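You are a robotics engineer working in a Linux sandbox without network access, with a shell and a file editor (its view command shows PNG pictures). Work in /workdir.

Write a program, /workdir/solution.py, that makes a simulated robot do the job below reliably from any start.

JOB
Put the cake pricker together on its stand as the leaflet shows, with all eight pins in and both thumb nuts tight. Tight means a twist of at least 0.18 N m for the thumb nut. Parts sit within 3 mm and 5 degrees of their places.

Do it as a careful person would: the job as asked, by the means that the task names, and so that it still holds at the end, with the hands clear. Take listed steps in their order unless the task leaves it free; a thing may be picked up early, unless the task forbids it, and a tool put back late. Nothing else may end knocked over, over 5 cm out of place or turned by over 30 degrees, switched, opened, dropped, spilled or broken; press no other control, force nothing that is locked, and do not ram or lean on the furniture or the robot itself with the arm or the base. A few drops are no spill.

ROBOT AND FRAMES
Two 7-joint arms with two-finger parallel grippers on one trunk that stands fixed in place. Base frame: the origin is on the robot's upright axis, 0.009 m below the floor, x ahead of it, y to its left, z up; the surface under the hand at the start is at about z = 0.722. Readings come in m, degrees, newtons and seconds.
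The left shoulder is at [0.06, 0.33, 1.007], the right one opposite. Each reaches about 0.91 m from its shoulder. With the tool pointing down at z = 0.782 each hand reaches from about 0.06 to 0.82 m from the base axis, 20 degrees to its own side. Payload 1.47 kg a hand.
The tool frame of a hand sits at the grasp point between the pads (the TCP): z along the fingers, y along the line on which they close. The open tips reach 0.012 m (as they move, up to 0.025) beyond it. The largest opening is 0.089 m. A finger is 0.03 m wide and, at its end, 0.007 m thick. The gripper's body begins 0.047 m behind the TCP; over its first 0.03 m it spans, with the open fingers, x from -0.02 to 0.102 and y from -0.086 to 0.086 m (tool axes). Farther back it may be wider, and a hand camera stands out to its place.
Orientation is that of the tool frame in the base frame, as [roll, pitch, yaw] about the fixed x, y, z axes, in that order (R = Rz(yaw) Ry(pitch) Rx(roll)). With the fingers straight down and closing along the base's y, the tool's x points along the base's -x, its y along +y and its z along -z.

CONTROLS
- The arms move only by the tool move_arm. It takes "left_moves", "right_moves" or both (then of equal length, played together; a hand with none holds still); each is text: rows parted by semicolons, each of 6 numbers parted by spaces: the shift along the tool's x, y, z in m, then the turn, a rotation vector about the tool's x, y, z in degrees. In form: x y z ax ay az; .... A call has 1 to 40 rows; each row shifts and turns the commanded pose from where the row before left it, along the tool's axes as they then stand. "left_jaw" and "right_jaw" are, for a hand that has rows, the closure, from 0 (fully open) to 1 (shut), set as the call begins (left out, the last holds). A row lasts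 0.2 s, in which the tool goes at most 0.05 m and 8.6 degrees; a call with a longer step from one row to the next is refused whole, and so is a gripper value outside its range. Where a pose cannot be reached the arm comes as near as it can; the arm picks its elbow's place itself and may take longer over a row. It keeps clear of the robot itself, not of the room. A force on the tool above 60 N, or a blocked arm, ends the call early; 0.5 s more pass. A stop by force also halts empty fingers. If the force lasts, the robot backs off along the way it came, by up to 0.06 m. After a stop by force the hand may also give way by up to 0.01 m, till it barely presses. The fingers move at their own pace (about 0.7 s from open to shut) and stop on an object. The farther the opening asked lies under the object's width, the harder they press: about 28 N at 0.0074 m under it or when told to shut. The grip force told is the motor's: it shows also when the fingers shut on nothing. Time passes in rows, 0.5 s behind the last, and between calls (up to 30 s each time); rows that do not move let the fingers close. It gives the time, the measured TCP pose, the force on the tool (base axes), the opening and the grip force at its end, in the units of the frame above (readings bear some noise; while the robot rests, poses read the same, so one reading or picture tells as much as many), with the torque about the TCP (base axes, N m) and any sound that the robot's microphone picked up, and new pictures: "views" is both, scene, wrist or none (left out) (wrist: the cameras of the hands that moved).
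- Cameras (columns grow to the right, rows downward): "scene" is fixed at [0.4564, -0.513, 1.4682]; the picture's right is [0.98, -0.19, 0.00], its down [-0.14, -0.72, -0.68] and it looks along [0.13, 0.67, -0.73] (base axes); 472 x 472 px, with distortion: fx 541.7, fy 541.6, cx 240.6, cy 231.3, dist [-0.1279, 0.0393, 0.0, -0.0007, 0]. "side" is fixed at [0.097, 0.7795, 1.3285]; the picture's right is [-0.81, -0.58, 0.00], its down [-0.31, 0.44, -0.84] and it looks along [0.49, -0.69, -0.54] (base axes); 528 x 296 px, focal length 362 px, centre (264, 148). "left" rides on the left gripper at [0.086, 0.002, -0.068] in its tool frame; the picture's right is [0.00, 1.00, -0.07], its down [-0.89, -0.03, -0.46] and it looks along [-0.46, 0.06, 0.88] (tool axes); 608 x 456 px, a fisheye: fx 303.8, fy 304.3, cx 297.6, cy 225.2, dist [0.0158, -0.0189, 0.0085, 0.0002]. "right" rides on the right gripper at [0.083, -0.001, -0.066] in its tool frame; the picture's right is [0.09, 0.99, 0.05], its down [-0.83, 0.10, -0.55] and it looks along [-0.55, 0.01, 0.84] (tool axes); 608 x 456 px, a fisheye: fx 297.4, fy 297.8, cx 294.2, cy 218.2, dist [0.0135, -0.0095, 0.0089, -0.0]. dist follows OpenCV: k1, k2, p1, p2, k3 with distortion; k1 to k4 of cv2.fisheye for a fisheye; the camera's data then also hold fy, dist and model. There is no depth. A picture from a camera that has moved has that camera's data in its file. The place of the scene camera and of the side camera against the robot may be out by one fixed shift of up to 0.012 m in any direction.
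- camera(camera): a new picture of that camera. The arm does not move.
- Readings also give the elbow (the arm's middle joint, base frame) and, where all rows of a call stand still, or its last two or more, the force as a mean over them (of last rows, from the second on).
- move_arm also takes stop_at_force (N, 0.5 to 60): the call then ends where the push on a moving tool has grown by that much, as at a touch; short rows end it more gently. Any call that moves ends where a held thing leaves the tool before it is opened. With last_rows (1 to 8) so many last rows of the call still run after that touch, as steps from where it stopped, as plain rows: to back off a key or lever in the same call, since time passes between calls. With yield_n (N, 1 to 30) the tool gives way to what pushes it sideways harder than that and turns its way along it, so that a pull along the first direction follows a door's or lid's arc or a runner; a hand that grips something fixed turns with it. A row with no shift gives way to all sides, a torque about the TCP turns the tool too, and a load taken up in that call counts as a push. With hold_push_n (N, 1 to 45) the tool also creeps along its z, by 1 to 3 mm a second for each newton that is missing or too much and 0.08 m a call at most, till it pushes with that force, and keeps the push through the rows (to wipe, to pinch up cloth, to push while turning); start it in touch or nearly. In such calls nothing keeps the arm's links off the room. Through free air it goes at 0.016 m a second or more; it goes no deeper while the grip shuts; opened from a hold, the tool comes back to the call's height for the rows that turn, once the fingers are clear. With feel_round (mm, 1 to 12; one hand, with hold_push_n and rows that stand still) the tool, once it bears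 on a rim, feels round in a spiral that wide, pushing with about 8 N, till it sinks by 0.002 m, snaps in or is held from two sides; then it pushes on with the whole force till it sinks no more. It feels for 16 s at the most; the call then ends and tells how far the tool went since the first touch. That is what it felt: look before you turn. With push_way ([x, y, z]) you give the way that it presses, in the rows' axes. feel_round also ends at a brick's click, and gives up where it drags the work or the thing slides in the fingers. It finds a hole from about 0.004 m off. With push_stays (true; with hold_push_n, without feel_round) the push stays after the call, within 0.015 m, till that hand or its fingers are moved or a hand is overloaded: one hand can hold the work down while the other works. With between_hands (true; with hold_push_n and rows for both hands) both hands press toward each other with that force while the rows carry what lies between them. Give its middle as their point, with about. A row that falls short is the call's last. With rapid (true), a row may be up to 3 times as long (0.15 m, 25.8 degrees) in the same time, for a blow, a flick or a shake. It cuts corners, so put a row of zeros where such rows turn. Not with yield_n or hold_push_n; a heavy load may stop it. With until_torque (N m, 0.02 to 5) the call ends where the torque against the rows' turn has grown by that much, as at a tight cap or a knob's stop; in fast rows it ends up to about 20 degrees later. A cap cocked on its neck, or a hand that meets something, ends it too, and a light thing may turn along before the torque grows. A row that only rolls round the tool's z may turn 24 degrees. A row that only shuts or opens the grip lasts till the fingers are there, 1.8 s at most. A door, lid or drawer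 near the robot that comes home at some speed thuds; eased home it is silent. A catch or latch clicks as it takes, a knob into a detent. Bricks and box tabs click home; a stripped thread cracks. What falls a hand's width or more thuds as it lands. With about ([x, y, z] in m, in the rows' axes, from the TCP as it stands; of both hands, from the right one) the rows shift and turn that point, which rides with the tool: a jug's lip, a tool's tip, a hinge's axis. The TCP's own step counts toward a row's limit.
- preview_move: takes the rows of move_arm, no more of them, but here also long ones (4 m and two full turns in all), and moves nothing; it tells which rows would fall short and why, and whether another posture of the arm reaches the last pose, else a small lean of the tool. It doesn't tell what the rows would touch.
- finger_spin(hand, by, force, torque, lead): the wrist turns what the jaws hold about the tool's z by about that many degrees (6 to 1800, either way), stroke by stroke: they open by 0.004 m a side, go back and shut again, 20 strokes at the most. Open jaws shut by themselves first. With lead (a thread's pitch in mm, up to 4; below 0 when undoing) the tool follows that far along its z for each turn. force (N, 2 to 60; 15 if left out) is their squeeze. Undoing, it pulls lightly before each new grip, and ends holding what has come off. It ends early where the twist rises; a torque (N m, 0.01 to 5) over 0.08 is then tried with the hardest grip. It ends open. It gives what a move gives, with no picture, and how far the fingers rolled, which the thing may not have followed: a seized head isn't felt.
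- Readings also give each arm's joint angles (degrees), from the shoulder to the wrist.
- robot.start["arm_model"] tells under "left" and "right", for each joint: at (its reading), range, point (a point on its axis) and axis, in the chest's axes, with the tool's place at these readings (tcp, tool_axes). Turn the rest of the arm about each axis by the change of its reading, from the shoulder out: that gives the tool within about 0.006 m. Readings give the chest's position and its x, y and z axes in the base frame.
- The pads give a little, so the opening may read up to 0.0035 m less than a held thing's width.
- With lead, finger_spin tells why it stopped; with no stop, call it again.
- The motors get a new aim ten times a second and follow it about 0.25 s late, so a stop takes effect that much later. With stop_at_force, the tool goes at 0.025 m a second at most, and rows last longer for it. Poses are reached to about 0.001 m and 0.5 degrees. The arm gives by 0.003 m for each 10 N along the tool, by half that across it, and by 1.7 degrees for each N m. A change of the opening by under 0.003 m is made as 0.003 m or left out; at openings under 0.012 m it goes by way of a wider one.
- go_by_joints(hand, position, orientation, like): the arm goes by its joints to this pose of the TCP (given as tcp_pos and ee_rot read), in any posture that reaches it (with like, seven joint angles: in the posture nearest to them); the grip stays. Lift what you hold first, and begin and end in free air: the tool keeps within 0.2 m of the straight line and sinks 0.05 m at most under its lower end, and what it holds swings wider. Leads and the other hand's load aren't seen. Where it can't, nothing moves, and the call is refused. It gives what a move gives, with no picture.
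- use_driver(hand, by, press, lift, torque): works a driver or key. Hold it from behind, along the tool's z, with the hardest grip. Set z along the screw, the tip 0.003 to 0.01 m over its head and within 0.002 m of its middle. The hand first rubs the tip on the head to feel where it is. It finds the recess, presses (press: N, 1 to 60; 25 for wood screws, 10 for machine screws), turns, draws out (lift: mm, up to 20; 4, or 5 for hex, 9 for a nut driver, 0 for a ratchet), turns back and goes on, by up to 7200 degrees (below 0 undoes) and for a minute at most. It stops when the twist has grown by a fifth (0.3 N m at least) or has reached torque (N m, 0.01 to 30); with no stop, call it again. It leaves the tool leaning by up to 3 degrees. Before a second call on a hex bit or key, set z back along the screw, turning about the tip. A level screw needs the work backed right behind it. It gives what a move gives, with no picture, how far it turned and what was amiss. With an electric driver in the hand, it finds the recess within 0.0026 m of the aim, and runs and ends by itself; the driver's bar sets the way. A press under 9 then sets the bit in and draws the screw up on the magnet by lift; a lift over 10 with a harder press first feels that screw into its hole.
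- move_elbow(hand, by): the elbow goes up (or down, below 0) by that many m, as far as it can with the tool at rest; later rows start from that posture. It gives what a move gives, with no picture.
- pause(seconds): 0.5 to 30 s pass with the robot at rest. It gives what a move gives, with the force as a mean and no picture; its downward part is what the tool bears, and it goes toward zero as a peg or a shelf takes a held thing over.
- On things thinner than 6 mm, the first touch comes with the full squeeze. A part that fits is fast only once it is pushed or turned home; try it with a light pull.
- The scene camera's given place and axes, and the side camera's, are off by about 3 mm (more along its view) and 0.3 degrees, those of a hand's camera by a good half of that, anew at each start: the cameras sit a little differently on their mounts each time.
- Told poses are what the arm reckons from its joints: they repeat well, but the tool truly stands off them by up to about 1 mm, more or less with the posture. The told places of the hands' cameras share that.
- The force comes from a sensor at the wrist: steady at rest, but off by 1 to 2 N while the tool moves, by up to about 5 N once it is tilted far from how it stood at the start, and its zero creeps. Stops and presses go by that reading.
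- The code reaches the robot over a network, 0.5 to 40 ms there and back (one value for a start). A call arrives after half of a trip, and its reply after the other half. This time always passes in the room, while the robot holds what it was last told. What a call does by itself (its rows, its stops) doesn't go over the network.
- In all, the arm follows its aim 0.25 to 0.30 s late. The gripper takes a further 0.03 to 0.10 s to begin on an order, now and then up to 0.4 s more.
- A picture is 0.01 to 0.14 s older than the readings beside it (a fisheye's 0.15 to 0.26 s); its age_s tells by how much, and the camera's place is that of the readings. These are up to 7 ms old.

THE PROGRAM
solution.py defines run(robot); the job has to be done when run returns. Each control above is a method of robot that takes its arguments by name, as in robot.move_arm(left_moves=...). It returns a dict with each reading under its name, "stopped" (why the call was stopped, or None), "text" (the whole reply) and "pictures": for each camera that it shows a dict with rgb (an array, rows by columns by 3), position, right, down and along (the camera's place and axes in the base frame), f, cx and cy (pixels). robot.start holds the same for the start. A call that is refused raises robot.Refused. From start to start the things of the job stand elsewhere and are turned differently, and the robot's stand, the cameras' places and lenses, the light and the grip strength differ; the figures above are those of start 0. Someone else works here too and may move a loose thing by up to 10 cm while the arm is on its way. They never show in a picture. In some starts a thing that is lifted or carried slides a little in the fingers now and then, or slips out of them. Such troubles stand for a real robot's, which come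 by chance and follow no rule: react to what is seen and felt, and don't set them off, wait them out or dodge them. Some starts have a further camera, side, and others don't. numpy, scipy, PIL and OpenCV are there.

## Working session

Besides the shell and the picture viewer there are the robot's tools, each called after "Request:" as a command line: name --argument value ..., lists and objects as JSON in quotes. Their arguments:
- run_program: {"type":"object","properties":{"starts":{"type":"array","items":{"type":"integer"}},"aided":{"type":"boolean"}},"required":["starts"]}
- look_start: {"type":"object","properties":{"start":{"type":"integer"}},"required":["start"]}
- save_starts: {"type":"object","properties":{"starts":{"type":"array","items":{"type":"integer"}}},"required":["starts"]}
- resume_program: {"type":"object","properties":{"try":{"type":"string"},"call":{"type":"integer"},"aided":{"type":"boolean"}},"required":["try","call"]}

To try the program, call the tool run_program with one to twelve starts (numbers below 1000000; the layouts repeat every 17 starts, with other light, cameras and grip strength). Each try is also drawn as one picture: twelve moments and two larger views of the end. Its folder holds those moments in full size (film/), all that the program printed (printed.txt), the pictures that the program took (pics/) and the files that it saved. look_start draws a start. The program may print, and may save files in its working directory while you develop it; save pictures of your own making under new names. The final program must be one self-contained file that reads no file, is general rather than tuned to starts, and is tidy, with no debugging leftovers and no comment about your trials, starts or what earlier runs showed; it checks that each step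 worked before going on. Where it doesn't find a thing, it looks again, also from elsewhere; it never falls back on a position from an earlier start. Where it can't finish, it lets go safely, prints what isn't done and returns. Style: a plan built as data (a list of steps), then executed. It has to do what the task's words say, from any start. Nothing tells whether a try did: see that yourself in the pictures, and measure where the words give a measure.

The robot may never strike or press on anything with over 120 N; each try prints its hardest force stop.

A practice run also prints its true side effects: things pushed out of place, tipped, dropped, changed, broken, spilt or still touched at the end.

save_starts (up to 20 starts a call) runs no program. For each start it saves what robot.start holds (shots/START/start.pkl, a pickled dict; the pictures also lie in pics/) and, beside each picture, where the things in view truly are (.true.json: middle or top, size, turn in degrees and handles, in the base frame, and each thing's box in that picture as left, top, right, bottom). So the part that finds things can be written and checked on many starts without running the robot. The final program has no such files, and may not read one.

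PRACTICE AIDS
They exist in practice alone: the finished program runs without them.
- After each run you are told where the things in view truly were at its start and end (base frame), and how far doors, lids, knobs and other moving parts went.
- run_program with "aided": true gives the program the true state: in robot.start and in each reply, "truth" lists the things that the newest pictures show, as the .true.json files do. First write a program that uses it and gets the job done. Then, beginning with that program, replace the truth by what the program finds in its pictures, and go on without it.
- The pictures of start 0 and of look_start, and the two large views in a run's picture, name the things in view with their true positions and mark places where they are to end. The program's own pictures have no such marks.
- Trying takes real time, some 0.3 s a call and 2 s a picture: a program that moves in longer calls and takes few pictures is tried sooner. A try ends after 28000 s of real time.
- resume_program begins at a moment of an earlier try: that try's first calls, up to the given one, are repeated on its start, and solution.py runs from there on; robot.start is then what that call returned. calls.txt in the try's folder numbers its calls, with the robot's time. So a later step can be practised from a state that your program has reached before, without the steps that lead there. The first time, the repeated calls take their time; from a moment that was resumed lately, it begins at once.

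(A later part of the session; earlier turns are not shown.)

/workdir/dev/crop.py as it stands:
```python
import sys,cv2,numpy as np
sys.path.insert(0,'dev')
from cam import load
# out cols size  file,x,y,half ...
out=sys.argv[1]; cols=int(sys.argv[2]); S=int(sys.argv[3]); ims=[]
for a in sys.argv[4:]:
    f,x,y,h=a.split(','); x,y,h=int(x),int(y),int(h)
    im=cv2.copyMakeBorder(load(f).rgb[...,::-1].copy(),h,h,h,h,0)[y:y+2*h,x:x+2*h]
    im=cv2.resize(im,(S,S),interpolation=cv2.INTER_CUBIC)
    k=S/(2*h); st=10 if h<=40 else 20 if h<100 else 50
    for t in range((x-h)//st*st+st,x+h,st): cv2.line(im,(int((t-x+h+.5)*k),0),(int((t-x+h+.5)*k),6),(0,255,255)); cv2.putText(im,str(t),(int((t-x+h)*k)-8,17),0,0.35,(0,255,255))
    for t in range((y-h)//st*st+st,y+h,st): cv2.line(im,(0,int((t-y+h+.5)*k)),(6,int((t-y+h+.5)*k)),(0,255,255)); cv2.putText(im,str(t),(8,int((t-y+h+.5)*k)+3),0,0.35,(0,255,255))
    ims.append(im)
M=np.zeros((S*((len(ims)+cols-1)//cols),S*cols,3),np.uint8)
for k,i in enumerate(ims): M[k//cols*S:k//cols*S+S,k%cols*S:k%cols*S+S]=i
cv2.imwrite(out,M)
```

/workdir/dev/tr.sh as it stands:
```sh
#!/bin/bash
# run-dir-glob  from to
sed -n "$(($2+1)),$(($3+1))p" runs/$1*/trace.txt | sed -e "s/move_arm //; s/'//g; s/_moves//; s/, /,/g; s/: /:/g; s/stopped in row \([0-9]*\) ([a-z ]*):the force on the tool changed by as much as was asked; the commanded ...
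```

View /workdir/runs/016_start0/film.png

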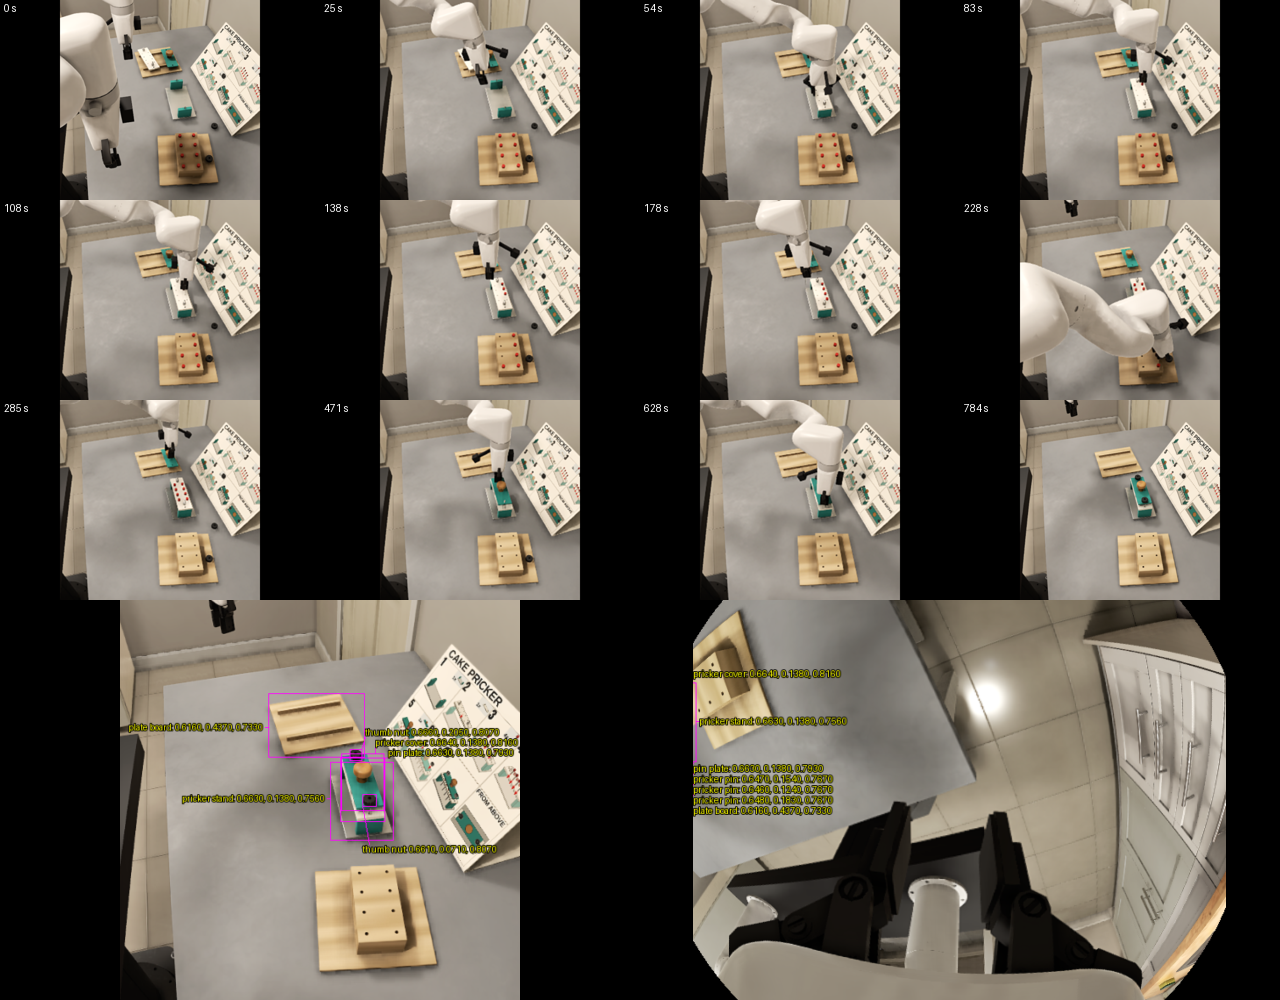

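```bash
cd /workdir; sed -n '1,30p' runs/016_start2/notes.txt | cut -c1-220; echo ...; grep -n -A25 'STEP 11' runs/016_start2/notes.txt | cut -c1-200; dev/tr.sh 016_start2 19 24 300;  dev/tr.sh 016_start2 156 174 220
```

```text
0 STEP 0 find the parts
7    measure_stand  [606.  206.1 740.2] y93.27 t0.0 d [-0.6 -0.7  0.8] q0.96
7    measure_stand  [605.8 206.  740.1] y93.33 t0.0 d [-0.3 -0.2 -0.1] q0.98
7 stock True [0.958 0.958 1.011] table 0.6815 [606.  206.1 740.2] y93.27 t0.0 ['[481.6 490.7 709.1] y-133.90 t0.0', '[564.7 456.7 708.5] y58.03 t2.1'] 8 ['[701.  135.8 695.3] y0.00 t0.0', '[ 654.5 -257.8  695.5] y0.00 t0
7 STEP 1 put the pin plate on the stand
8    fetch_flat plate [480.5 490.1 710.2] y-133.93 t0.8 d [-1.1 -0.6  1.1] q1.00
8    fetch_flat plate [480.7 490.2 710. ] y-133.95 t0.0 d [ 0.1  0.1 -0.2] q1.00
13    check_load plate [463.2 472.4 863. ] y-134.00 t0.5 d [-0.7 -0.1 -0.6] q1.00
14    check_load plate [492.  251.2 798.2] y123.28 t0.3 d [-0.3  0.   0.3] q1.00
14    track_stand stand [605.3 205.8 739.2] y93.29 t0.0 d [-0.7 -0.4 -1. ] q0.97
19    mount plate [606.2 205.5 747. ] y93.28 t0.2 d [ 0.9 -0.2 -0.2] q1.00
19    track_stand plate [606.3 205.6 747.1] y93.32 t0.0 d [ 0.9 -0.2 -0.2] q1.00
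19 STEP 2 put pin 1 into the back row
19    grasp [ 539.8 -106.7  745.7] y0.00 t0.0 left h-42 l0
22 FAILED put pin 1 into the back row
32    track_stand plate [606.4 206.3 746.9] y93.22 t0.0 d [ 0.1  0.7 -0.2] q1.00
32 stock False [0.958 0.958 1.011] table 0.6815 [606.4 206.3 738.8] y93.22 t0.0 ['[563.8 456.7 706.8] y58.09 t2.4'] 7 ['[700.9 135.7 695. ] y0.00 t0.0', '[ 654.7 -258.6  695.5] y0.00 t0.0']
38    track_stand plate [606.4 206.4 746.9] y93.20 t0.0 d [ 0.   0.1 -0. ] q1.00
38 stock True [0.958 0.958 1.011] table 0.6815 [606.4 206.4 738.8] y93.20 t0.0 ['[563.7 456.7 706.8] y58.11 t2.8'] 8 ['[700.9 135.9 695. ] y0.00 t0.0', '[ 654.6 -258.6  695.5] y0.00 t0.0']
38    grasp [ 539.4 -106.8  744.6] y0.00 t0.0 left h-42 l0
41    fetch_pin  [ 539.8 -107.5  744.6] y0.00 t0.0 d [ 0.4 -0.6  0. ] q1.00
46    track_stand plate [606.5 206.  747.7] y93.35 t0.0 d [ 0.  -0.4  0.9] q1.00
52    track_stand plate [606.  205.4 748. ] y93.54 t0.0 d [-0.5 -0.6  0.3] q1.00
52 STEP 3 put pin 2 into the back row
52    grasp [601.1  21.4 745.3] y0.00 t0.0 left h-5 l0
53    fetch_pin  [602.   21.2 745.3] y0.00 t0.0 d [ 0.9 -0.2  0. ] q1.00
58    track_stand plate [606.1 206.1 747.8] y93.62 t0.0 d [ 0.1  0.7 -0.2] q1.00
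64    track_stand plate [605.9 206.6 747.8] y93.63 t0.0 d [-0.2  0.5 -0.1] q1.00
64 STEP 4 put pin 3 into the back row
64    grasp [601.6 -17.1 745.3] y0.00 t0.0 left h-58 l0
...
67:149 STEP 11 set thumb nut 1 on its stud
68-149    grasp [700.9 135.9 695. ] y0.00 t0.0 left h-57 l0
69-151    fetch_nut  [700.  135.2 695.7] y0.00 t0.0 d [-1.  -0.7  0.7] q0.96
70-151    fetch_nut  [699.7 135.2 695.7] y0.00 t0.0 d [-0.3 -0.   0. ] q0.92
71-153    fetch_nut  [699.9 134.9 696.2] y0.00 t0.0 d [ 0.2 -0.3  0. ] q0.92
72-156    track_stand cover [606.6 206.8 763.3] y93.32 t0.0 d [0.1 0.2 0.2] q0.99
73-156    start_nut  [568.5 215.1 867.9] y44.00 t0.4 d [-0.2 -0.2  0. ] q1.00
74-172 STEP 12 screw thumb nut 1 down
75-173    track_stand cover [607.1 206.8 762.9] y93.03 t0.0 d [ 0.5  0.  -0.4] q0.97
76-174    reach_nut  [603.7 271.8 781.1] y0.00 t0.0 d [0. 0. 0.] q0.00
77-174 FAILED screw thumb nut 1 down
78-183    track_stand cover [607.4 206.9 762.8] y93.08 t0.0 d [ 0.3  0.1 -0.1] q0.93
79-183 stock True [0.958 0.958 1.011] table 0.6815 [607.4 206.9 739.6] y93.08 t0.0 [] 0 ['[ 654.6 -258.   696. ] y0.00 t0.0']
80-184    track_stand cover [607.1 206.7 762.9] y93.06 t0.0 d [-0.3 -0.2  0.1] q0.97
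81-185    reach_nut  [603.7 271.8 781. ] y0.00 t0.0 d [0. 0. 0.] q0.00
82-185 FAILED screw thumb nut 1 down
83-193    track_stand cover [607.7 207.2 762.5] y93.05 t0.0 d [ 0.5  0.5 -0.3] q0.90
84-193 stock True [0.958 0.958 1.011] table 0.6815 [607.7 207.2 739.3] y93.05 t0.0 [] 0 ['[ 654.8 -258.2  695.9] y0.00 t0.0']
85-194    track_stand cover [606.8 206.7 762.9] y93.07 t0.0 d [-0.9 -0.5  0.3] q0.97
86-195    reach_nut  [603.3 271.8 781. ] y0.00 t0.0 d [0. 0. 0.] q0.00
87-195 FAILED screw thumb nut 1 down
88-203    track_stand cover [607.8 206.7 762.6] y93.20 t0.0 d [ 1.  -0.1 -0.3] q0.91
89-203 stock True [0.958 0.958 1.011] table 0.6815 [607.8 206.7 739.3] y93.20 t0.0 [] 0 ['[ 654.6 -258.3  696.6] y0.00 t0.0']
90-204    track_stand cover [607.  206.5 762.8] y93.03 t0.0 d [-0.8 -0.1  0.2] q0.96
91-205    reach_nut  [603.6 271.6 781. ] y0.00 t0.0 d [0. 0. 0.] q0.00
92-205 FAILED screw thumb nut 1 down
19 {left:20,V} 59.3 [0.5667,0.2153,0.8636] [-179.9,0.0,-12.8] [-0.2,0.1,0.2] [-0.02,-0.03,-0.01] 0.0612 0.1 [146,-25,-129,113,-24,53,17]  
20 {left:15,left_jaw:0.764,V} 62.5 [0.5295,-0.0807,0.883] [179.8,0.2,-41.0] [-0.6,-0.3,-0.5] [0.02,-0.08,0.0] 0.0213 0.0 [176,-72,-93,78,-71,91,32]  [left hand out of reach,approached as far as the arm can:row 10 (row 10:joint 1 at its end (1 is at the shoulder); short by 0.016 m and 2.0 degrees)]
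21 {left:4,left_jaw:0.764,V} 63.2 [0.5304,-0.0823,0.8704] [180.0,-0.1,-41.1] [-0.3,0.1,0.0] [0.0,-0.05,0.0] 0.0213 0.1 [176,-76,-89,79,-77,94,34]  [left hand out of reach,approached as far as the arm can:row 1 (row 1:joint 1 at its end (1 is at the shoulder); short by 0.026 m and 1.0 degrees)]
22 {left:4,left_jaw:0.764,V} 64.0 [0.532,-0.0829,0.8604] [180.0,-0.2,-41.0] [0.0,-0.3,0.1] [0.05,0.0,0.0] 0.0213 0.0 [176,-78,-89,79,-78,94,34]  [left hand out of reach,approached as far as the arm can:row 1 (row 1:joint 1 at its end (1 is at the shoulder); short by 0.023 m and 1.0 degrees)]
23 {left:19} 64.8 [0.5329,-0.0813,0.8717] [-180.0,-0.1,-40.5] [0.0,0.1,-0.3] [-0.02,0.0,-0.01] 0.0213 0.0 [176,-77,-88,78,-78,94,34]  [left hand out of reach,approached as far as the arm can:row 1 (row 1:joint 1 at its end (1 is at the shoulder); short by 0.011 m and 0.0 degrees)]
24 {left:17} 68.8 [0.4203,0.5002,0.9586] [179.8,-0.1,24.9] [0.0,0.0,-0.2] [-0.01,0.0,-0.02] 0.0213 0.1 [77,-83,-61,125,-67,109,53]  
156 {left:16,V} 358.6 [0.5685,0.215,0.8804] [-179.9,0.2,-12.9] [0.1,0.1,0.1] [-0.02,0.01,0.0] 0.0245 28.0 [27,16,-15,112,5,52,-4]  
157 {left:9} 361.1 [0.6031,0.2724,0.8079] [-179.8,0.3,-6.2] [-0.2,-0.1,0.0] [0.02,-0.03,-0.01] 0.0245 27.8 [22,27,-18,109,11,45,-8]  
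158 {left:3} 362.2 [0.6031,0.2723,0.8081] [-179.8,0.3,-6.2] [-0.1,0.2,-0.3] [-0.04,-0.01,-0.01] 0.0245 27.7 [22,27,-18,109,11,45,-8]  
159 {left:20,saf:4} 366.2 [0.6024,0.2713,0.7964] [-180.0,0.3,-6.2] [-0.3,0.0,0.1] [-0.13,0.01,0.0] 0.0245 28.5 [22,29,-17,110,12,44,-8] TOUCH17 ["TOUCH17"]
160 {left:3} 367.3 [0.6032,0.272,0.7994] [-179.8,0.4,-6.2] [-2.8,-0.6,-0.4] [0.05,-0.01,-0.02] 0.0245 27.8 [22,28,-17,109,11,44,-8]  
161 {left:3} 368.5 [0.602,0.2722,0.7997] [-179.8,0.2,-6.3] [0.2,-0.5,0.1] [0.0,-0.03,-0.01] 0.0245 28.2 [22,28,-17,110,11,44,-8]  
162 {left:11,saf:4} 370.5 [0.6019,0.2721,0.7963] [-179.8,0.3,-6.2] [0.0,0.1,0.4] [-0.03,-0.01,0.0] 0.0245 28.0 [22,29,-17,110,11,44,-8] TOUCH7 ["TOUCH7"]
163 {left:3} 371.6 [0.6022,0.2723,0.7994] [-179.8,0.3,-6.2] [-0.1,0.2,-0.2] [-0.03,-0.03,-0.01] 0.0245 28.4 [22,28,-17,110,11,44,-8]  
164 {left:3} 372.8 [0.6033,0.2717,0.7988] [-179.8,0.5,-6.3] [-2.9,-0.2,-0.1] [-0.03,0.05,-0.02] 0.0245 28.4 [22,29,-17,109,11,44,-8]  
165 {left:11,saf:4} 374.4 [0.6032,0.2719,0.7963] [-179.8,0.4,-6.3] [-3.4,-0.5,1.0] [0.01,-0.01,-0.01] 0.0245 28.6 [22,29,-17,109,11,44,-8] TOUCH5 ["TOUCH5"]
166 {left:3} 375.5 [0.6034,0.2721,0.799] [-179.8,0.4,-6.3] [-2.8,-0.2,-0.3] [-0.04,0.06,-0.01] 0.0245 28.0 [22,28,-17,109,11,44,-8]  
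167 {left:3} 376.7 [0.6035,0.2703,0.8003] [180.0,-0.3,-5.8] [0.1,0.4,1.1] [-0.03,-0.02,0.0] 0.0245 28.2 [22,28,-17,110,12,43,-7]  
168 {left:11,saf:4} 378.0 [0.6033,0.2703,0.8003] [180.0,-0.2,-5.8] [-0.1,0.1,0.5] [-0.01,0.01,-0.01] 0.0245 27.6 [22,28,-17,110,12,44,-7] TOUCH4 ["TOUCH4"]
169 {left:3} 379.1 [0.6032,0.2702,0.8035] [180.0,-0.2,-5.8] [-0.5,0.0,-0.2] [-0.01,-0.07,-0.01] 0.0245 28.5 [22,28,-17,110,11,44,-7]  
170 {left:11,saf:3} 381.2 [0.6038,0.2701,0.8004] [180.0,-0.2,-5.8] [-0.1,0.2,0.5] [-0.03,-0.02,-0.01] 0.0245 28.2 [22,28,-17,110,11,44,-7] TOUCH8 ["TOUCH8"]
171 {left:3,left_jaw:0.635} 382.6 [0.6034,0.2702,0.8006] [179.9,-0.2,-5.8] [-0.2,-0.2,0.2] [-0.03,-0.04,-0.01] 0.0325 0.2 [22,28,-17,110,11,44,-7]  
172 {left:5} 384.1 [0.603,0.2704,0.8358] [180.0,-0.2,-5.8] [-0.1,-0.1,-0.5] [0.02,-0.03,-0.01] 0.0325 0.0 [22,24,-18,109,10,48,-6]  
173 {left:9,left_jaw:0.551,V} 386.5 [0.5675,0.2155,0.88] [-180.0,0.0,-12.7] [-0.2,0.0,-0.2] [0.0,-0.04,-0.02] 0.0399 0.0 [27,16,-15,113,5,52,-4]  
174 {left:8,V} 388.7 [0.6024,0.2722,0.8278] [-179.9,0.1,-6.3] [0.1,-0.1,-0.3] [0.02,0.02,0.0] 0.0399 0.1 [21,25,-16,109,9,47,-6]  
```

```bash
cd /workdir && for r in 016_start0 016_start6 015_start1; do echo == $r; grep -E 'STEP 1[1-7]|start_nut|reach_nut|track_stand cover' runs/$r/notes.txt | cut -c1-120; done
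```

```text
== 016_start0
132    track_stand cover [663.3 137.  800.9] y88.21 t0.0 d [-0.3  0.2  0.5] q0.99
132 STEP 11 set thumb nut 1 on its stud
139    track_stand cover [663.5 137.  801.3] y88.30 t0.0 d [ 0.2 -0.1  0.4] q0.98
139    start_nut  [590.5 160.6 892.7] y8.37 t0.3 d [-0.5  0.2  0. ] q0.98
149 STEP 12 screw thumb nut 1 down
150    track_stand cover [663.5 136.9 801.2] y88.51 t0.0 d [ 0.1 -0.1 -0.1] q0.92
151    reach_nut  [665.3 203.8 819.8] y0.00 t0.0 d [0.  0.1 1.4] q0.89
158 STEP 13 set thumb nut 2 on its stud
168    track_stand cover [663.6 137.9 801. ] y89.07 t0.0 d [ 0.1  1.  -0.2] q0.93
168    start_nut  [619.6 103.2 896.6] y42.30 t0.0 d [-0.4 -0.5  0. ] q0.95
178 STEP 14 screw thumb nut 2 down
181    track_stand cover [664.3 136.9 801. ] y88.42 t0.0 d [ 0.7 -1.1  0. ] q0.87
182    reach_nut  [662.2  69.5 820.2] y0.00 t0.0 d [-0.2 -0.5  2. ] q0.88
189 STEP 15 tighten thumb nut 1
190    track_stand cover [663.8 137.8 800.7] y88.53 t0.0 d [-0.5  1.  -0.3] q0.86
191    reach_nut  [665.5 204.7 814.4] y0.00 t0.0 d [ 0.  -0.  -3.5] q0.96
206 STEP 16 tighten thumb nut 2
207    track_stand cover [663.8 137.8 800.5] y88.45 t0.0 d [-0.  -0.  -0.2] q0.85
208    reach_nut  [661.8  70.6 814.6] y0.00 t0.0 d [-0.2 -0.4 -3.1] q0.96
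227 STEP 17 take the hands clear
== 016_start6
148    track_stand cover [631.3  50.9 855.7] y97.54 t0.0 d [1.7 0.1 0.2] q0.93
148 STEP 11 set thumb nut 1 on its stud
157    track_stand cover [631.3  50.9 856.4] y97.39 t0.0 d [-0.   0.   0.7] q0.98
157    start_nut  [584.3  19.  952.4] y39.96 t0.3 d [-0.6 -0.9  0. ] q1.00
167 STEP 12 screw thumb nut 1 down
170    track_stand cover [631.7  52.  856.4] y97.56 t0.0 d [ 0.4  1.1 -0.1] q0.85
171    reach_nut  [622.5 117.7 876.2] y0.00 t0.0 d [-0.3 -0.7  2.2] q0.91
177 STEP 13 set thumb nut 2 on its stud
184    track_stand cover [631.2  52.  855.7] y97.20 t0.0 d [-0.5 -0.  -0.7] q0.93
184    start_nut  [568.4  82.  951.1] y16.58 t0.5 d [ 1.  -0.8  0. ] q1.00
191 STEP 14 screw thumb nut 2 down
194    track_stand cover [631.9  51.7 856.3] y97.01 t0.0 d [ 0.7 -0.3  0.6] q0.86
195    reach_nut  [640.  -14.7 876.3] y0.00 t0.0 d [-0.1  0.   2.3] q0.95
201 STEP 15 tighten thumb nut 1
204    track_stand cover [630.7  51.4 856.1] y97.20 t0.0 d [-1.3 -0.3 -0.2] q0.85
205    reach_nut  [622.1 117.4 871.1] y0.00 t0.0 d [-0.2 -0.4 -2.6] q0.93
221 STEP 16 tighten thumb nut 2
224    track_stand cover [631.4  52.3 855.5] y96.54 t0.0 d [ 0.7  0.9 -0.5] q0.83
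225    reach_nut  [638.9 -14.  871.2] y0.00 t0.0 d [-0.1  0.1 -2. ] q0.95
235 STEP 17 take the hands clear
== 015_start1
140    track_stand cover [637.7 162.1 777.9] y84.77 t0.0 d [ 0.9 -0.   0.7] q0.99
140 STEP 11 set thumb nut 1 on its stud
150    track_stand cover [637.8 163.5 777.9] y84.94 t0.0 d [0.1 1.3 0. ] q1.00
150    start_nut  [575.8 110.5 870.6] y45.44 t0.1 d [0.  0.2 0. ] q1.00
160 STEP 12 screw thumb nut 1 down
164    track_stand cover [638.1 162.  778.1] y84.75 t0.0 d [ 0.3 -1.4  0.2] q0.92
165    reach_nut  [644.1 227.7 799.3] y0.00 t0.0 d [-0.1 -0.1  3.8] q0.90
171 STEP 13 set thumb nut 2 on its stud
181    track_stand cover [637.8 161.9 778.4] y85.21 t0.0 d [-0.4 -0.1  0.2] q0.92
187    track_stand cover [637.8 162.1 778.2] y85.11 t0.0 d [ 0.1  0.2 -0.2] q0.85
199    track_stand cover [637.5 161.8 777.7] y85.06 t0.0 d [-0.3 -0.2 -0.4] q0.93
205    track_stand cover [637.5 162.  777.4] y85.00 t0.0 d [ 0.   0.2 -0.4] q0.86
217    track_stand cover [637.7 162.3 777.2] y85.07 t0.0 d [ 0.2  0.3 -0.1] q0.93
223    track_stand cover [637.7 162.2 777.2] y85.04 t0.0 d [ 0.  -0.1 -0. ] q0.85
```

```bash
cd /workdir && cat > dev/t2.sh <<'E'
#!/bin/bash
# compact trace: no joints
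dev/tr.sh $1 $2 $3 600 | sed -E 's/ \[-?[0-9]+,-?[0-9]+,-?[0-9]+,-?[0-9]+,-?[0-9]+,-?[0-9]+,-?[0-9]+\]//; s/ \["TOUCH[0-9]*"\]//' | cut -c1-${4:-200}
E
chmod +x dev/t2.sh; dev/t2.sh 016_start0 141 148; echo; dev/t2.sh 016_start0 170 177; echo; dev/t2.sh 016_start6 159 166; echo; dev/t2.sh 016_start6 186 190; echo; dev/t2.sh 016_start0 193 206;  dev/t2.sh 016_start6 227 235
```

```text
141 {left:3} 323.7 [0.666,0.2038,0.8485] [-179.9,-20.2,-11.9] [0.7,0.2,-0.6] [-0.04,0.06,-0.01] 0.0252 27.6  
142 {left:19,saf:4} 327.1 [0.6664,0.2042,0.8395] [-179.9,-20.2,-11.9] [0.6,-0.1,-0.1] [0.0,0.05,0.0] 0.0252 27.8 TOUCH15
143 {left:3} 328.2 [0.6665,0.2041,0.8426] [-179.9,-20.2,-11.9] [0.7,0.2,-0.8] [-0.03,0.05,-0.02] 0.0252 27.9  
144 {left:3} 329.4 [0.6646,0.2043,0.8426] [-179.9,-19.8,-11.9] [0.8,0.2,-0.8] [-0.03,0.07,-0.01] 0.0252 27.9  
145 {left:13,saf:4} 332.0 [0.6646,0.2037,0.837] [-179.7,-19.8,-12.0] [0.9,0.6,-0.2] [-0.19,0.05,-0.01] 0.0252 28.2 TOUCH10
146 {left:3} 333.1 [0.6644,0.2034,0.8393] [-179.2,-19.7,-12.1] [1.0,-0.1,-3.1] [0.08,0.05,-0.03] 0.0252 27.8  
147 {left:11,saf:3} 335.3 [0.6648,0.2039,0.837] [-179.7,-19.8,-11.9] [0.9,0.4,-0.3] [-0.17,0.06,-0.01] 0.0252 28.1 TOUCH8
148 {left:3,left_jaw:0.627} 336.6 [0.6648,0.2039,0.837] [-179.7,-19.8,-11.9] [0.6,0.4,-0.4] [-0.06,0.04,-0.01] 0.0332 0.1  

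170 {right:3} 535.5 [0.6644,0.0714,0.8477] [-179.9,-7.9,33.5] [0.1,-1.1,0.2] [0.15,0.01,0.02] 0.0252 27.9  
171 {right:19,saf:4} 538.9 [0.6648,0.0725,0.8379] [-179.9,-7.8,33.5] [-0.6,-0.7,1.2] [0.06,-0.06,0.0] 0.0252 28.1 TOUCH14
172 {right:3} 540.0 [0.6641,0.072,0.8416] [-179.9,-7.9,33.5] [-0.4,-0.6,0.0] [0.08,-0.07,0.0] 0.0252 27.9  
173 {right:3} 541.2 [0.662,0.0705,0.8412] [-179.9,-7.9,33.5] [-0.3,-0.6,-0.2] [0.08,-0.06,0.01] 0.0252 28.1  
174 {right:13,saf:4} 543.2 [0.6621,0.0701,0.8353] [-179.9,-7.9,33.5] [0.1,-0.5,0.6] [0.05,-0.03,0.01] 0.0252 28.2 TOUCH8
175 {right:3} 544.4 [0.6626,0.0706,0.8377] [179.9,-7.7,33.5] [-0.4,-0.2,-2.2] [-0.12,-0.05,0.01] 0.0252 27.9  
176 {right:11,saf:3} 546.2 [0.6626,0.0703,0.8355] [-179.8,-8.0,33.5] [-1.1,-0.8,0.1] [0.1,-0.06,0.02] 0.0252 27.9 TOUCH7
177 {right:3,right_jaw:0.627} 548.0 [0.6627,0.0703,0.8355] [-179.8,-8.0,33.5] [-0.3,-0.5,0.2] [0.07,-0.04,0.01] 0.0332 0.0  

159 {right:3} 355.8 [0.6231,0.1176,0.9033] [-179.9,-8.7,38.4] [0.2,0.2,-0.6] [-0.02,0.01,0.0] 0.0248 27.9  
160 {right:19,saf:4} 359.1 [0.6237,0.1179,0.8939] [-179.9,-8.6,38.4] [0.0,0.1,-0.3] [-0.01,-0.02,0.0] 0.0236 27.7 TOUCH14
161 {right:3} 360.3 [0.6238,0.1182,0.8976] [180.0,-8.2,38.4] [0.3,0.2,-0.4] [-0.02,0.03,-0.01] 0.0236 28.0  
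162 {right:3} 361.4 [0.6233,0.1177,0.8978] [179.5,-7.8,38.5] [0.1,0.2,-0.5] [-0.02,-0.01,0.0] 0.0236 28.0  
163 {right:14,saf:4} 364.3 [0.6231,0.1182,0.8909] [179.7,-7.9,38.4] [-0.1,-0.3,0.0] [0.11,0.02,0.01] 0.0236 28.2 TOUCH12
164 {right:3} 365.5 [0.6229,0.1178,0.8945] [179.7,-7.9,38.4] [0.2,0.8,-1.7] [0.11,0.05,-0.01] 0.0236 27.9  
165 {right:11,saf:3} 367.5 [0.623,0.1182,0.8912] [179.7,-7.9,38.4] [-0.4,-0.5,-0.3] [0.11,0.03,0.0] 0.0236 28.2 TOUCH7
166 {right:3,right_jaw:0.645} 368.8 [0.623,0.1182,0.8912] [179.7,-7.9,38.4] [0.4,0.2,-0.3] [-0.02,0.06,-0.01] 0.032 0.1  

186 {left:3} 536.3 [0.639,-0.014,0.9028] [-179.5,-16.4,-30.8] [-0.7,0.0,-0.1] [-0.02,-0.1,0.02] 0.0236 27.6  
187 {left:19,saf:4} 540.0 [0.6388,-0.0137,0.8918] [-179.7,-16.3,-30.7] [-0.8,0.1,0.2] [-0.07,-0.04,0.02] 0.0236 28.4 TOUCH16
188 {left:3} 541.1 [0.6386,-0.0138,0.8942] [-179.7,-16.5,-30.7] [-0.9,0.0,-2.0] [-0.13,-0.11,0.02] 0.0236 27.9  
189 {left:11,saf:3} 543.1 [0.6388,-0.0145,0.8917] [-179.7,-16.3,-30.8] [-0.7,-0.1,0.3] [-0.06,-0.03,0.02] 0.0236 27.8 TOUCH7
190 {left:3,left_jaw:0.645} 544.5 [0.6388,-0.0145,0.8917] [-179.7,-16.3,-30.8] [-0.7,0.1,-0.2] [-0.04,-0.09,0.01] 0.032 0.1  

193 {left:7,saf:3} 735.7 [0.6653,0.2045,0.829] [-179.8,0.2,-11.9] [0.1,0.1,0.0] [0.0,0.0,0.02] 0.0396 0.1  
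194 {left:3,left_jaw:1.0} 737.0 [0.6653,0.2045,0.8292] [-179.8,0.1,-11.9] [0.4,0.2,0.1] [0.05,0.02,0.07] 0.0252 27.7  
195 {left:2} 738.0 [0.6655,0.2045,0.8291] [-179.8,0.1,-11.9] [0.1,0.0,2.0] [0.02,0.03,-0.07] 0.0252 28.3  
196 {left:3} 739.1 [0.6652,0.2045,0.8291] [-179.7,-0.1,-14.6] [0.8,0.0,3.0] [0.0,0.05,0.06] 0.0248 28.0  
197 {left:3} 740.3 [0.6657,0.2044,0.829] [-179.8,-0.2,-17.5] [-0.6,-0.1,3.3] [-0.05,0.05,-0.01] 0.0244 28.1  
198 {left:3} 741.5 [0.665,0.2046,0.829] [-179.7,-0.3,-20.5] [1.2,-0.1,2.3] [0.15,-0.01,0.02] 0.0239 27.9  
199 {left:3} 742.6 [0.665,0.2046,0.829] [-179.8,-0.1,-23.5] [0.8,0.7,2.5] [-0.09,0.03,0.18] 0.0239 28.2  
200 {left:3} 743.8 [0.6651,0.2047,0.829] [-179.8,-0.2,-26.5] [0.6,-0.2,2.7] [0.14,0.02,0.15] 0.0237 27.7  
201 {left:3} 744.9 [0.6653,0.2047,0.829] [-179.7,-0.2,-29.3] [0.7,-0.4,2.5] [-0.05,0.04,0.12] 0.0237 27.6  
202 {left:3} 746.1 [0.6658,0.2047,0.8289] [-179.8,0.1,-32.3] [1.1,0.1,2.5] [-0.09,-0.08,0.19] 0.0237 27.4  
203 {left:3} 747.2 [0.6656,0.2048,0.829] [-179.7,-0.1,-35.3] [3.0,0.0,1.8] [-0.09,0.01,0.31] 0.0239 27.9  
204 {left:1} 748.0 [0.665,0.2049,0.8289] [-179.7,0.0,-35.3] [2.5,0.0,0.8] [-0.01,-0.02,0.25] 0.0239 28.1  
205 {left:3,left_jaw:0.642} 749.3 [0.665,0.2048,0.829] [-179.8,0.0,-35.8] [0.4,0.1,-0.1] [-0.02,0.06,0.01] 0.0321 0.1  
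206 {left:5} 750.9 [0.6648,0.2045,0.8645] [-179.7,0.0,-35.8] [0.1,0.1,-0.2] [-0.01,0.01,0.01] 0.0321 0.1  
227 {right:7,saf:3} 735.1 [0.6386,-0.0142,0.8844] [-179.9,0.1,29.0] [0.0,0.3,0.1] [-0.06,-0.02,-0.01] 0.04 0.1  
228 {right:3,right_jaw:1.0} 736.6 [0.6386,-0.0142,0.8846] [180.0,0.1,29.0] [0.2,0.0,0.1] [0.08,-0.01,0.01] 0.0248 27.9  
229 {right:2} 737.5 [0.6386,-0.0141,0.8846] [180.0,0.1,29.1] [0.0,0.5,1.9] [-0.18,-0.07,0.09] 0.0248 27.8  
230 {right:3} 738.7 [0.6386,-0.0141,0.8846] [180.0,0.0,26.1] [-0.8,-0.5,3.8] [-0.19,-0.01,0.2] 0.0248 27.0  
231 {right:3} 739.8 [0.6385,-0.014,0.8846] [180.0,0.0,23.1] [-1.1,-0.5,4.1] [-0.18,-0.04,0.21] 0.0248 28.0  
232 {right:3} 740.9 [0.6385,-0.014,0.8846] [-180.0,0.0,20.3] [-1.9,-0.1,3.8] [-0.13,0.0,0.25] 0.0248 27.1  
233 {right:1} 741.7 [0.6385,-0.014,0.8846] [179.9,0.0,20.1] [-0.1,-0.7,1.2] [0.02,-0.02,0.09] 0.0248 27.4  
234 {right:3,right_jaw:0.631} 743.0 [0.639,-0.0148,0.8845] [179.9,0.0,19.6] [0.0,-0.2,0.2] [0.02,-0.01,-0.01] 0.0328 0.0  
235 {right:5} 744.5 [0.6389,-0.0145,0.9191] [179.9,0.0,19.6] [0.1,0.1,-0.1] [-0.03,0.0,-0.01] 0.0328 0.0  
```

```bash
cd /workdir && grep -E -A9 'STEP 5|STEP 8' runs/016_start4/notes.txt | cut -c1-150; dev/t2.sh 016_start4 55 78;  echo; dev/t2.sh 016_start4 110 116; echo; dev/t2.sh 016_start4 160 174
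```

```text
56 STEP 5 put pin 4 into the back row
56    grasp [ 605.1 -113.6  854.1] y0.00 t0.0 left h-39 l4
57    fetch_pin  [ 606.1 -113.6  854.1] y0.00 t0.0 d [1. 0. 0.] q1.00
62    track_stand plate [661.7 175.3 856.7] y93.50 t0.0 d [-1.8 -0.2  0.1] q1.00
112 FAILED put pin 4 into the back row
125    track_stand plate [663.5 175.5 856.7] y93.38 t0.0 d [1.8 0.2 0. ] q1.00
125 stock True [1.076 1.076 1.03 ] table 0.7884 [663.5 175.5 848.5] y93.38 t0.0 ['[765.3 454.5 816.5] y100.75 t1.4'] 5 ['[802.2  80.  803.1] y0.00 t0.
125    grasp [653.4 -64.4 854.5] y0.00 t0.0 left h-9 l8
126    fetch_pin  [654.4 -64.4 854.5] y0.00 t0.0 d [1.1 0.1 0. ] q1.00
132    track_stand plate [663.8 175.4 857.2] y93.48 t0.0 d [ 0.3 -0.1  0.4] q1.00
--
162 STEP 8 put pin 3 into the front row
162    grasp [ 628.5 -132.7  855.2] y0.00 t0.0 left h-14 l12
163    fetch_pin  [ 628.8 -132.6  855.2] y0.00 t0.0 d [0.3 0.1 0. ] q0.85
168    track_stand plate [662.8 176.3 856.6] y93.52 t0.0 d [ 0.1 -0.1 -0.5] q1.00
174    track_stand plate [662.6 175.9 856.8] y93.50 t0.0 d [-0.2 -0.4  0.2] q1.00
174 FAILED put pin 3 into the front row
182    track_stand plate [662.3 176.4 856.9] y93.59 t0.0 d [-0.3  0.5  0.1] q1.00
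182 stock False [1.076 1.076 1.03 ] table 0.7884 [662.3 176.4 848.7] y93.59 t0.0 ['[765.  454.7 817. ] y101.06 t2.0'] 1 ['[802.1  80.  803. ] y0.00 t0
189    track_stand plate [662.3 176.4 856.9] y93.50 t0.0 d [ 0.1 -0.  -0. ] q1.00
189 stock False [1.076 1.076 1.03 ] table 0.7884 [662.3 176.4 848.7] y93.50 t0.0 ['[765.2 454.1 817.2] y100.99 t1.8'] 1 ['[802.3  79.9 802.9] y0.00 t0
55 {left:5} 137.2 [0.6823,0.1604,0.9315] [-179.9,-0.2,-14.9] [-0.2,-0.2,-0.2] [0.04,-0.02,-0.02] 0.0192 0.0  
56 {left:9,left_jaw:0.551,V} 139.6 [0.625,0.1846,0.9733] [-179.9,-0.3,-14.4] [-0.1,-0.2,0.1] [0.04,-0.01,-0.01] 0.0403 0.1  
57 {left:15,left_jaw:0.764,V} 143.4 [0.5923,-0.1037,0.9157] [-179.8,-4.0,-39.0] [0.0,-0.3,-0.1] [0.07,0.01,-0.01] 0.0213 0.1  
58 {left:3} 144.6 [0.6054,-0.1132,0.891] [-179.8,-4.0,-39.0] [-0.4,0.0,-0.1] [0.01,-0.05,-0.01] 0.0213 0.0  
59 {left:7,saf:3} 146.6 [0.6054,-0.1133,0.8763] [-179.8,-3.9,-39.0] [-0.3,-0.4,0.2] [0.08,-0.04,0.0] 0.0213 0.1  
60 {left:3,left_jaw:1.0} 148.2 [0.6054,-0.1133,0.8763] [-179.8,-4.0,-39.0] [-0.5,-0.3,0.2] [0.07,-0.07,0.0] 0.0117 27.6  
61 {left:8} 150.3 [0.6054,-0.1133,0.9379] [-179.8,-4.0,-39.0] [-0.4,0.0,-0.2] [0.0,-0.06,-0.02] 0.0117 28.1  
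62 {left:15,V} 154.0 [0.6172,0.1874,0.9715] [-179.9,-4.1,-14.2] [-0.4,-0.3,-0.3] [0.06,-0.06,-0.01] 0.0117 28.1  
63 {left:9} 156.4 [0.6807,0.1288,0.9417] [179.9,-3.9,-17.9] [-0.1,-0.2,-0.4] [0.05,-0.01,0.0] 0.0117 28.1  
64 {left:11,saf:3} 158.5 [0.6814,0.1278,0.9341] [179.9,-3.9,-17.9] [-0.1,-0.2,0.2] [0.02,-0.05,0.0] 0.0117 27.6 TOUCH8
65 {left:6} 160.3 [0.679,0.1301,0.937] [179.9,-3.9,-17.9] [0.0,-0.2,-0.2] [0.04,0.0,0.0] 0.0117 27.9  
66 {left:8,saf:3} 161.7 [0.6795,0.1302,0.934] [-179.9,-4.1,-17.9] [-0.2,-0.1,0.6] [0.07,-0.04,0.0] 0.0117 27.1 TOUCH4
67 {left:7} 163.6 [0.6832,0.1279,0.9369] [-179.9,-4.1,-17.9] [-0.3,-0.1,-0.2] [0.04,-0.04,-0.02] 0.0117 27.4  
68 {left:8,saf:3} 165.1 [0.6835,0.1278,0.9339] [-179.9,-4.1,-17.9] [0.0,-0.2,0.3] [0.02,-0.04,-0.01] 0.0117 28.2 TOUCH5
69 {left:6} 166.8 [0.6787,0.1273,0.9367] [-179.9,-4.1,-17.9] [-0.1,-0.1,-0.1] [0.02,-0.01,-0.02] 0.0117 27.8  
70 {left:8,saf:3} 168.3 [0.6791,0.1272,0.934] [-179.9,-4.1,-17.9] [-0.1,-0.2,0.4] [0.03,-0.07,-0.02] 0.0117 28.0 TOUCH4
71 {left:6} 170.0 [0.6799,0.1307,0.9368] [-179.9,-4.1,-17.9] [-0.1,-0.4,-0.4] [0.06,-0.02,-0.01] 0.0117 28.0  
72 {left:8,saf:3} 171.5 [0.6802,0.1305,0.934] [-179.9,-4.1,-17.9] [0.1,-0.4,0.1] [0.05,-0.03,0.0] 0.0117 28.2 TOUCH5
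73 {left:7} 173.4 [0.6818,0.1267,0.9368] [179.6,-3.9,-17.9] [-0.4,-0.2,-0.4] [0.03,-0.05,-0.01] 0.0117 27.8  
74 {left:8,saf:3} 174.8 [0.6824,0.1265,0.9338] [179.6,-3.9,-17.9] [-0.2,-0.4,0.0] [0.06,-0.06,0.0] 0.0117 27.6 TOUCH4
75 {left:6} 176.6 [0.6823,0.1306,0.937] [-179.7,-3.8,-17.9] [-0.1,-0.1,-0.3] [0.04,-0.02,-0.02] 0.0117 27.4  
76 {left:8,saf:3} 178.0 [0.6826,0.1303,0.9337] [-179.7,-3.8,-17.9] [0.1,-0.1,0.2] [0.02,-0.03,0.0] 0.0117 28.0 TOUCH4
77 {left:7} 180.0 [0.6776,0.1298,0.937] [-179.9,-4.2,-18.4] [-0.1,-0.2,-0.5] [0.05,-0.02,-0.01] 0.0117 27.6  
78 {left:8,saf:3} 181.2 [0.6778,0.1297,0.9338] [-179.9,-4.2,-18.4] [0.0,-0.3,0.6] [0.05,-0.01,0.0] 0.0117 27.5 TOUCH4

110 {left:7,saf:3} 241.0 [0.6817,0.124,0.9304] [-179.9,-4.2,-17.9] [0.0,0.0,-0.2] [0.02,0.0,-0.02] 0.0112 27.9 TOUCH5
111 {left:9} 243.4 [0.6846,0.132,0.9343] [-179.9,-4.3,-17.9] [-0.3,-0.1,-0.1] [0.03,-0.03,-0.01] 0.0112 27.7  
112 {left:6,saf:3} 244.9 [0.6848,0.1321,0.9302] [-179.9,-4.2,-17.9] [-0.1,-0.3,0.0] [0.05,0.02,0.0] 0.0112 28.4 TOUCH5
113 {left:15} 248.4 [0.6046,-0.1119,0.9467] [-180.0,-4.0,-38.9] [-0.1,-0.3,-0.3] [0.05,0.0,0.01] 0.0112 28.0  
114 {left:20,saf:3} 250.8 [0.6048,-0.1126,0.9213] [180.0,-3.9,-38.9] [-0.3,-0.2,-0.4] [0.04,-0.03,0.0] 0.0112 27.9 TOUCH9
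115 {left:3,left_jaw:0.784} 252.1 [0.6049,-0.1127,0.9213] [180.0,-3.9,-38.9] [-0.2,-0.2,-0.3] [0.03,-0.02,-0.01] 0.0192 0.0  
116 {left:5} 253.7 [0.6044,-0.1119,0.9566] [-180.0,-4.0,-38.9] [0.0,-0.2,-0.5] [0.03,0.0,0.0] 0.0192 0.0  

160 {left:3,left_jaw:0.779} 351.8 [0.6449,0.1911,0.8995] [-179.9,-15.9,-13.3] [-0.1,-0.3,-0.1] [0.04,-0.02,0.01] 0.0195 0.0  
161 {left:5} 353.4 [0.6447,0.1914,0.9341] [-179.9,-15.9,-13.3] [-0.1,-0.1,-0.1] [0.02,0.0,-0.01] 0.0195 0.0  
162 {left:9,left_jaw:0.551,V} 355.7 [0.5941,0.1939,0.9714] [180.0,-15.9,-14.0] [-0.1,-0.1,0.1] [0.02,0.0,-0.01] 0.0395 0.1  
163 {left:16,left_jaw:0.764,V} 359.6 [0.6159,-0.1294,0.9172] [-179.8,-11.9,-13.9] [0.0,-0.3,0.0] [0.06,0.01,0.0] 0.0203 0.0  
164 {left:3} 360.8 [0.6308,-0.1329,0.8921] [-179.8,-11.9,-13.9] [-0.3,0.1,-0.3] [0.0,-0.04,0.0] 0.0203 0.0  
165 {left:7,saf:3} 362.8 [0.631,-0.1331,0.8784] [-179.8,-11.9,-13.9] [0.0,0.0,-0.1] [0.01,0.01,0.0] 0.0203 0.0  
166 {left:3,left_jaw:1.0} 364.5 [0.6309,-0.1331,0.8784] [-179.8,-11.9,-13.9] [0.1,-0.1,0.2] [0.02,0.04,0.0] 0.0117 28.1  
167 {left:8} 366.7 [0.6307,-0.1325,0.9394] [-179.8,-11.9,-13.9] [-0.2,-0.3,-0.3] [0.04,-0.03,-0.01] 0.0117 27.9  
168 {left:16,V} 370.5 [0.6009,0.1924,0.971] [-180.0,-11.9,-13.9] [0.0,0.2,-0.1] [-0.02,0.0,-0.01] 0.0117 27.9  
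169 {left:7} 372.5 [0.6465,0.1593,0.9418] [-180.0,-11.9,-16.3] [-0.3,-0.2,-0.1] [0.03,-0.04,0.0] 0.0117 28.6  
170 {left:11,saf:3} 375.3 [0.6462,0.1588,0.9265] [-180.0,-11.9,-16.3] [-0.1,-0.1,-0.1] [0.03,-0.01,-0.01] 0.0117 27.9  
171 {left:10,saf:3} 377.9 [0.6462,0.1588,0.8976] [-180.0,-11.9,-16.3] [-0.2,-0.3,-0.1] [0.05,-0.02,0.01] 0.0117 28.2  
172 {left:3,left_jaw:0.779} 379.2 [0.6463,0.1588,0.8976] [-180.0,-11.9,-16.3] [0.0,-0.1,-0.1] [0.03,0.01,0.0] 0.0195 0.1  
173 {left:5} 380.8 [0.6461,0.1588,0.9334] [-180.0,-11.9,-16.3] [0.0,-0.4,-0.3] [0.08,0.0,0.0] 0.0195 0.0  
174 {left:9,left_jaw:0.551,V} 383.1 [0.601,0.1922,0.9709] [-179.9,-12.0,-14.3] [-0.3,0.0,-0.2] [0.01,-0.04,-0.01] 0.0395 0.1  
```

```bash
cd /workdir && python3 dev/crop.py /tmp/m.png 3 420 16_4:62,300,260,110 16_4:50,300,260,110 16_4:132,300,260,110 16_4:163,300,260,110 16_4:168,300,260,110 16_4:174,300,260,110; for r in 016_start0 016_start2 016_start4 016_start6 015_start1 015_start3; do grep STEP runs/$r/notes.txt | awk '{printf "%s ", $1-p; p=$1} END {print ""}'; done
```

```text
0 7 12 12 12 12 12 12 12 15 12 14 17 9 20 11 17 21 
0 7 12 33 12 12 13 12 12 12 12 12 23 
0 7 12 12 12 13 82 12 12 46 
0 13 14 12 18 12 12 16 12 12 12 15 19 10 14 10 20 14 
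0 13 14 12 12 12 12 12 15 12 12 14 20 11 
0 7 12 14 12 12 12 41 12 14 
```

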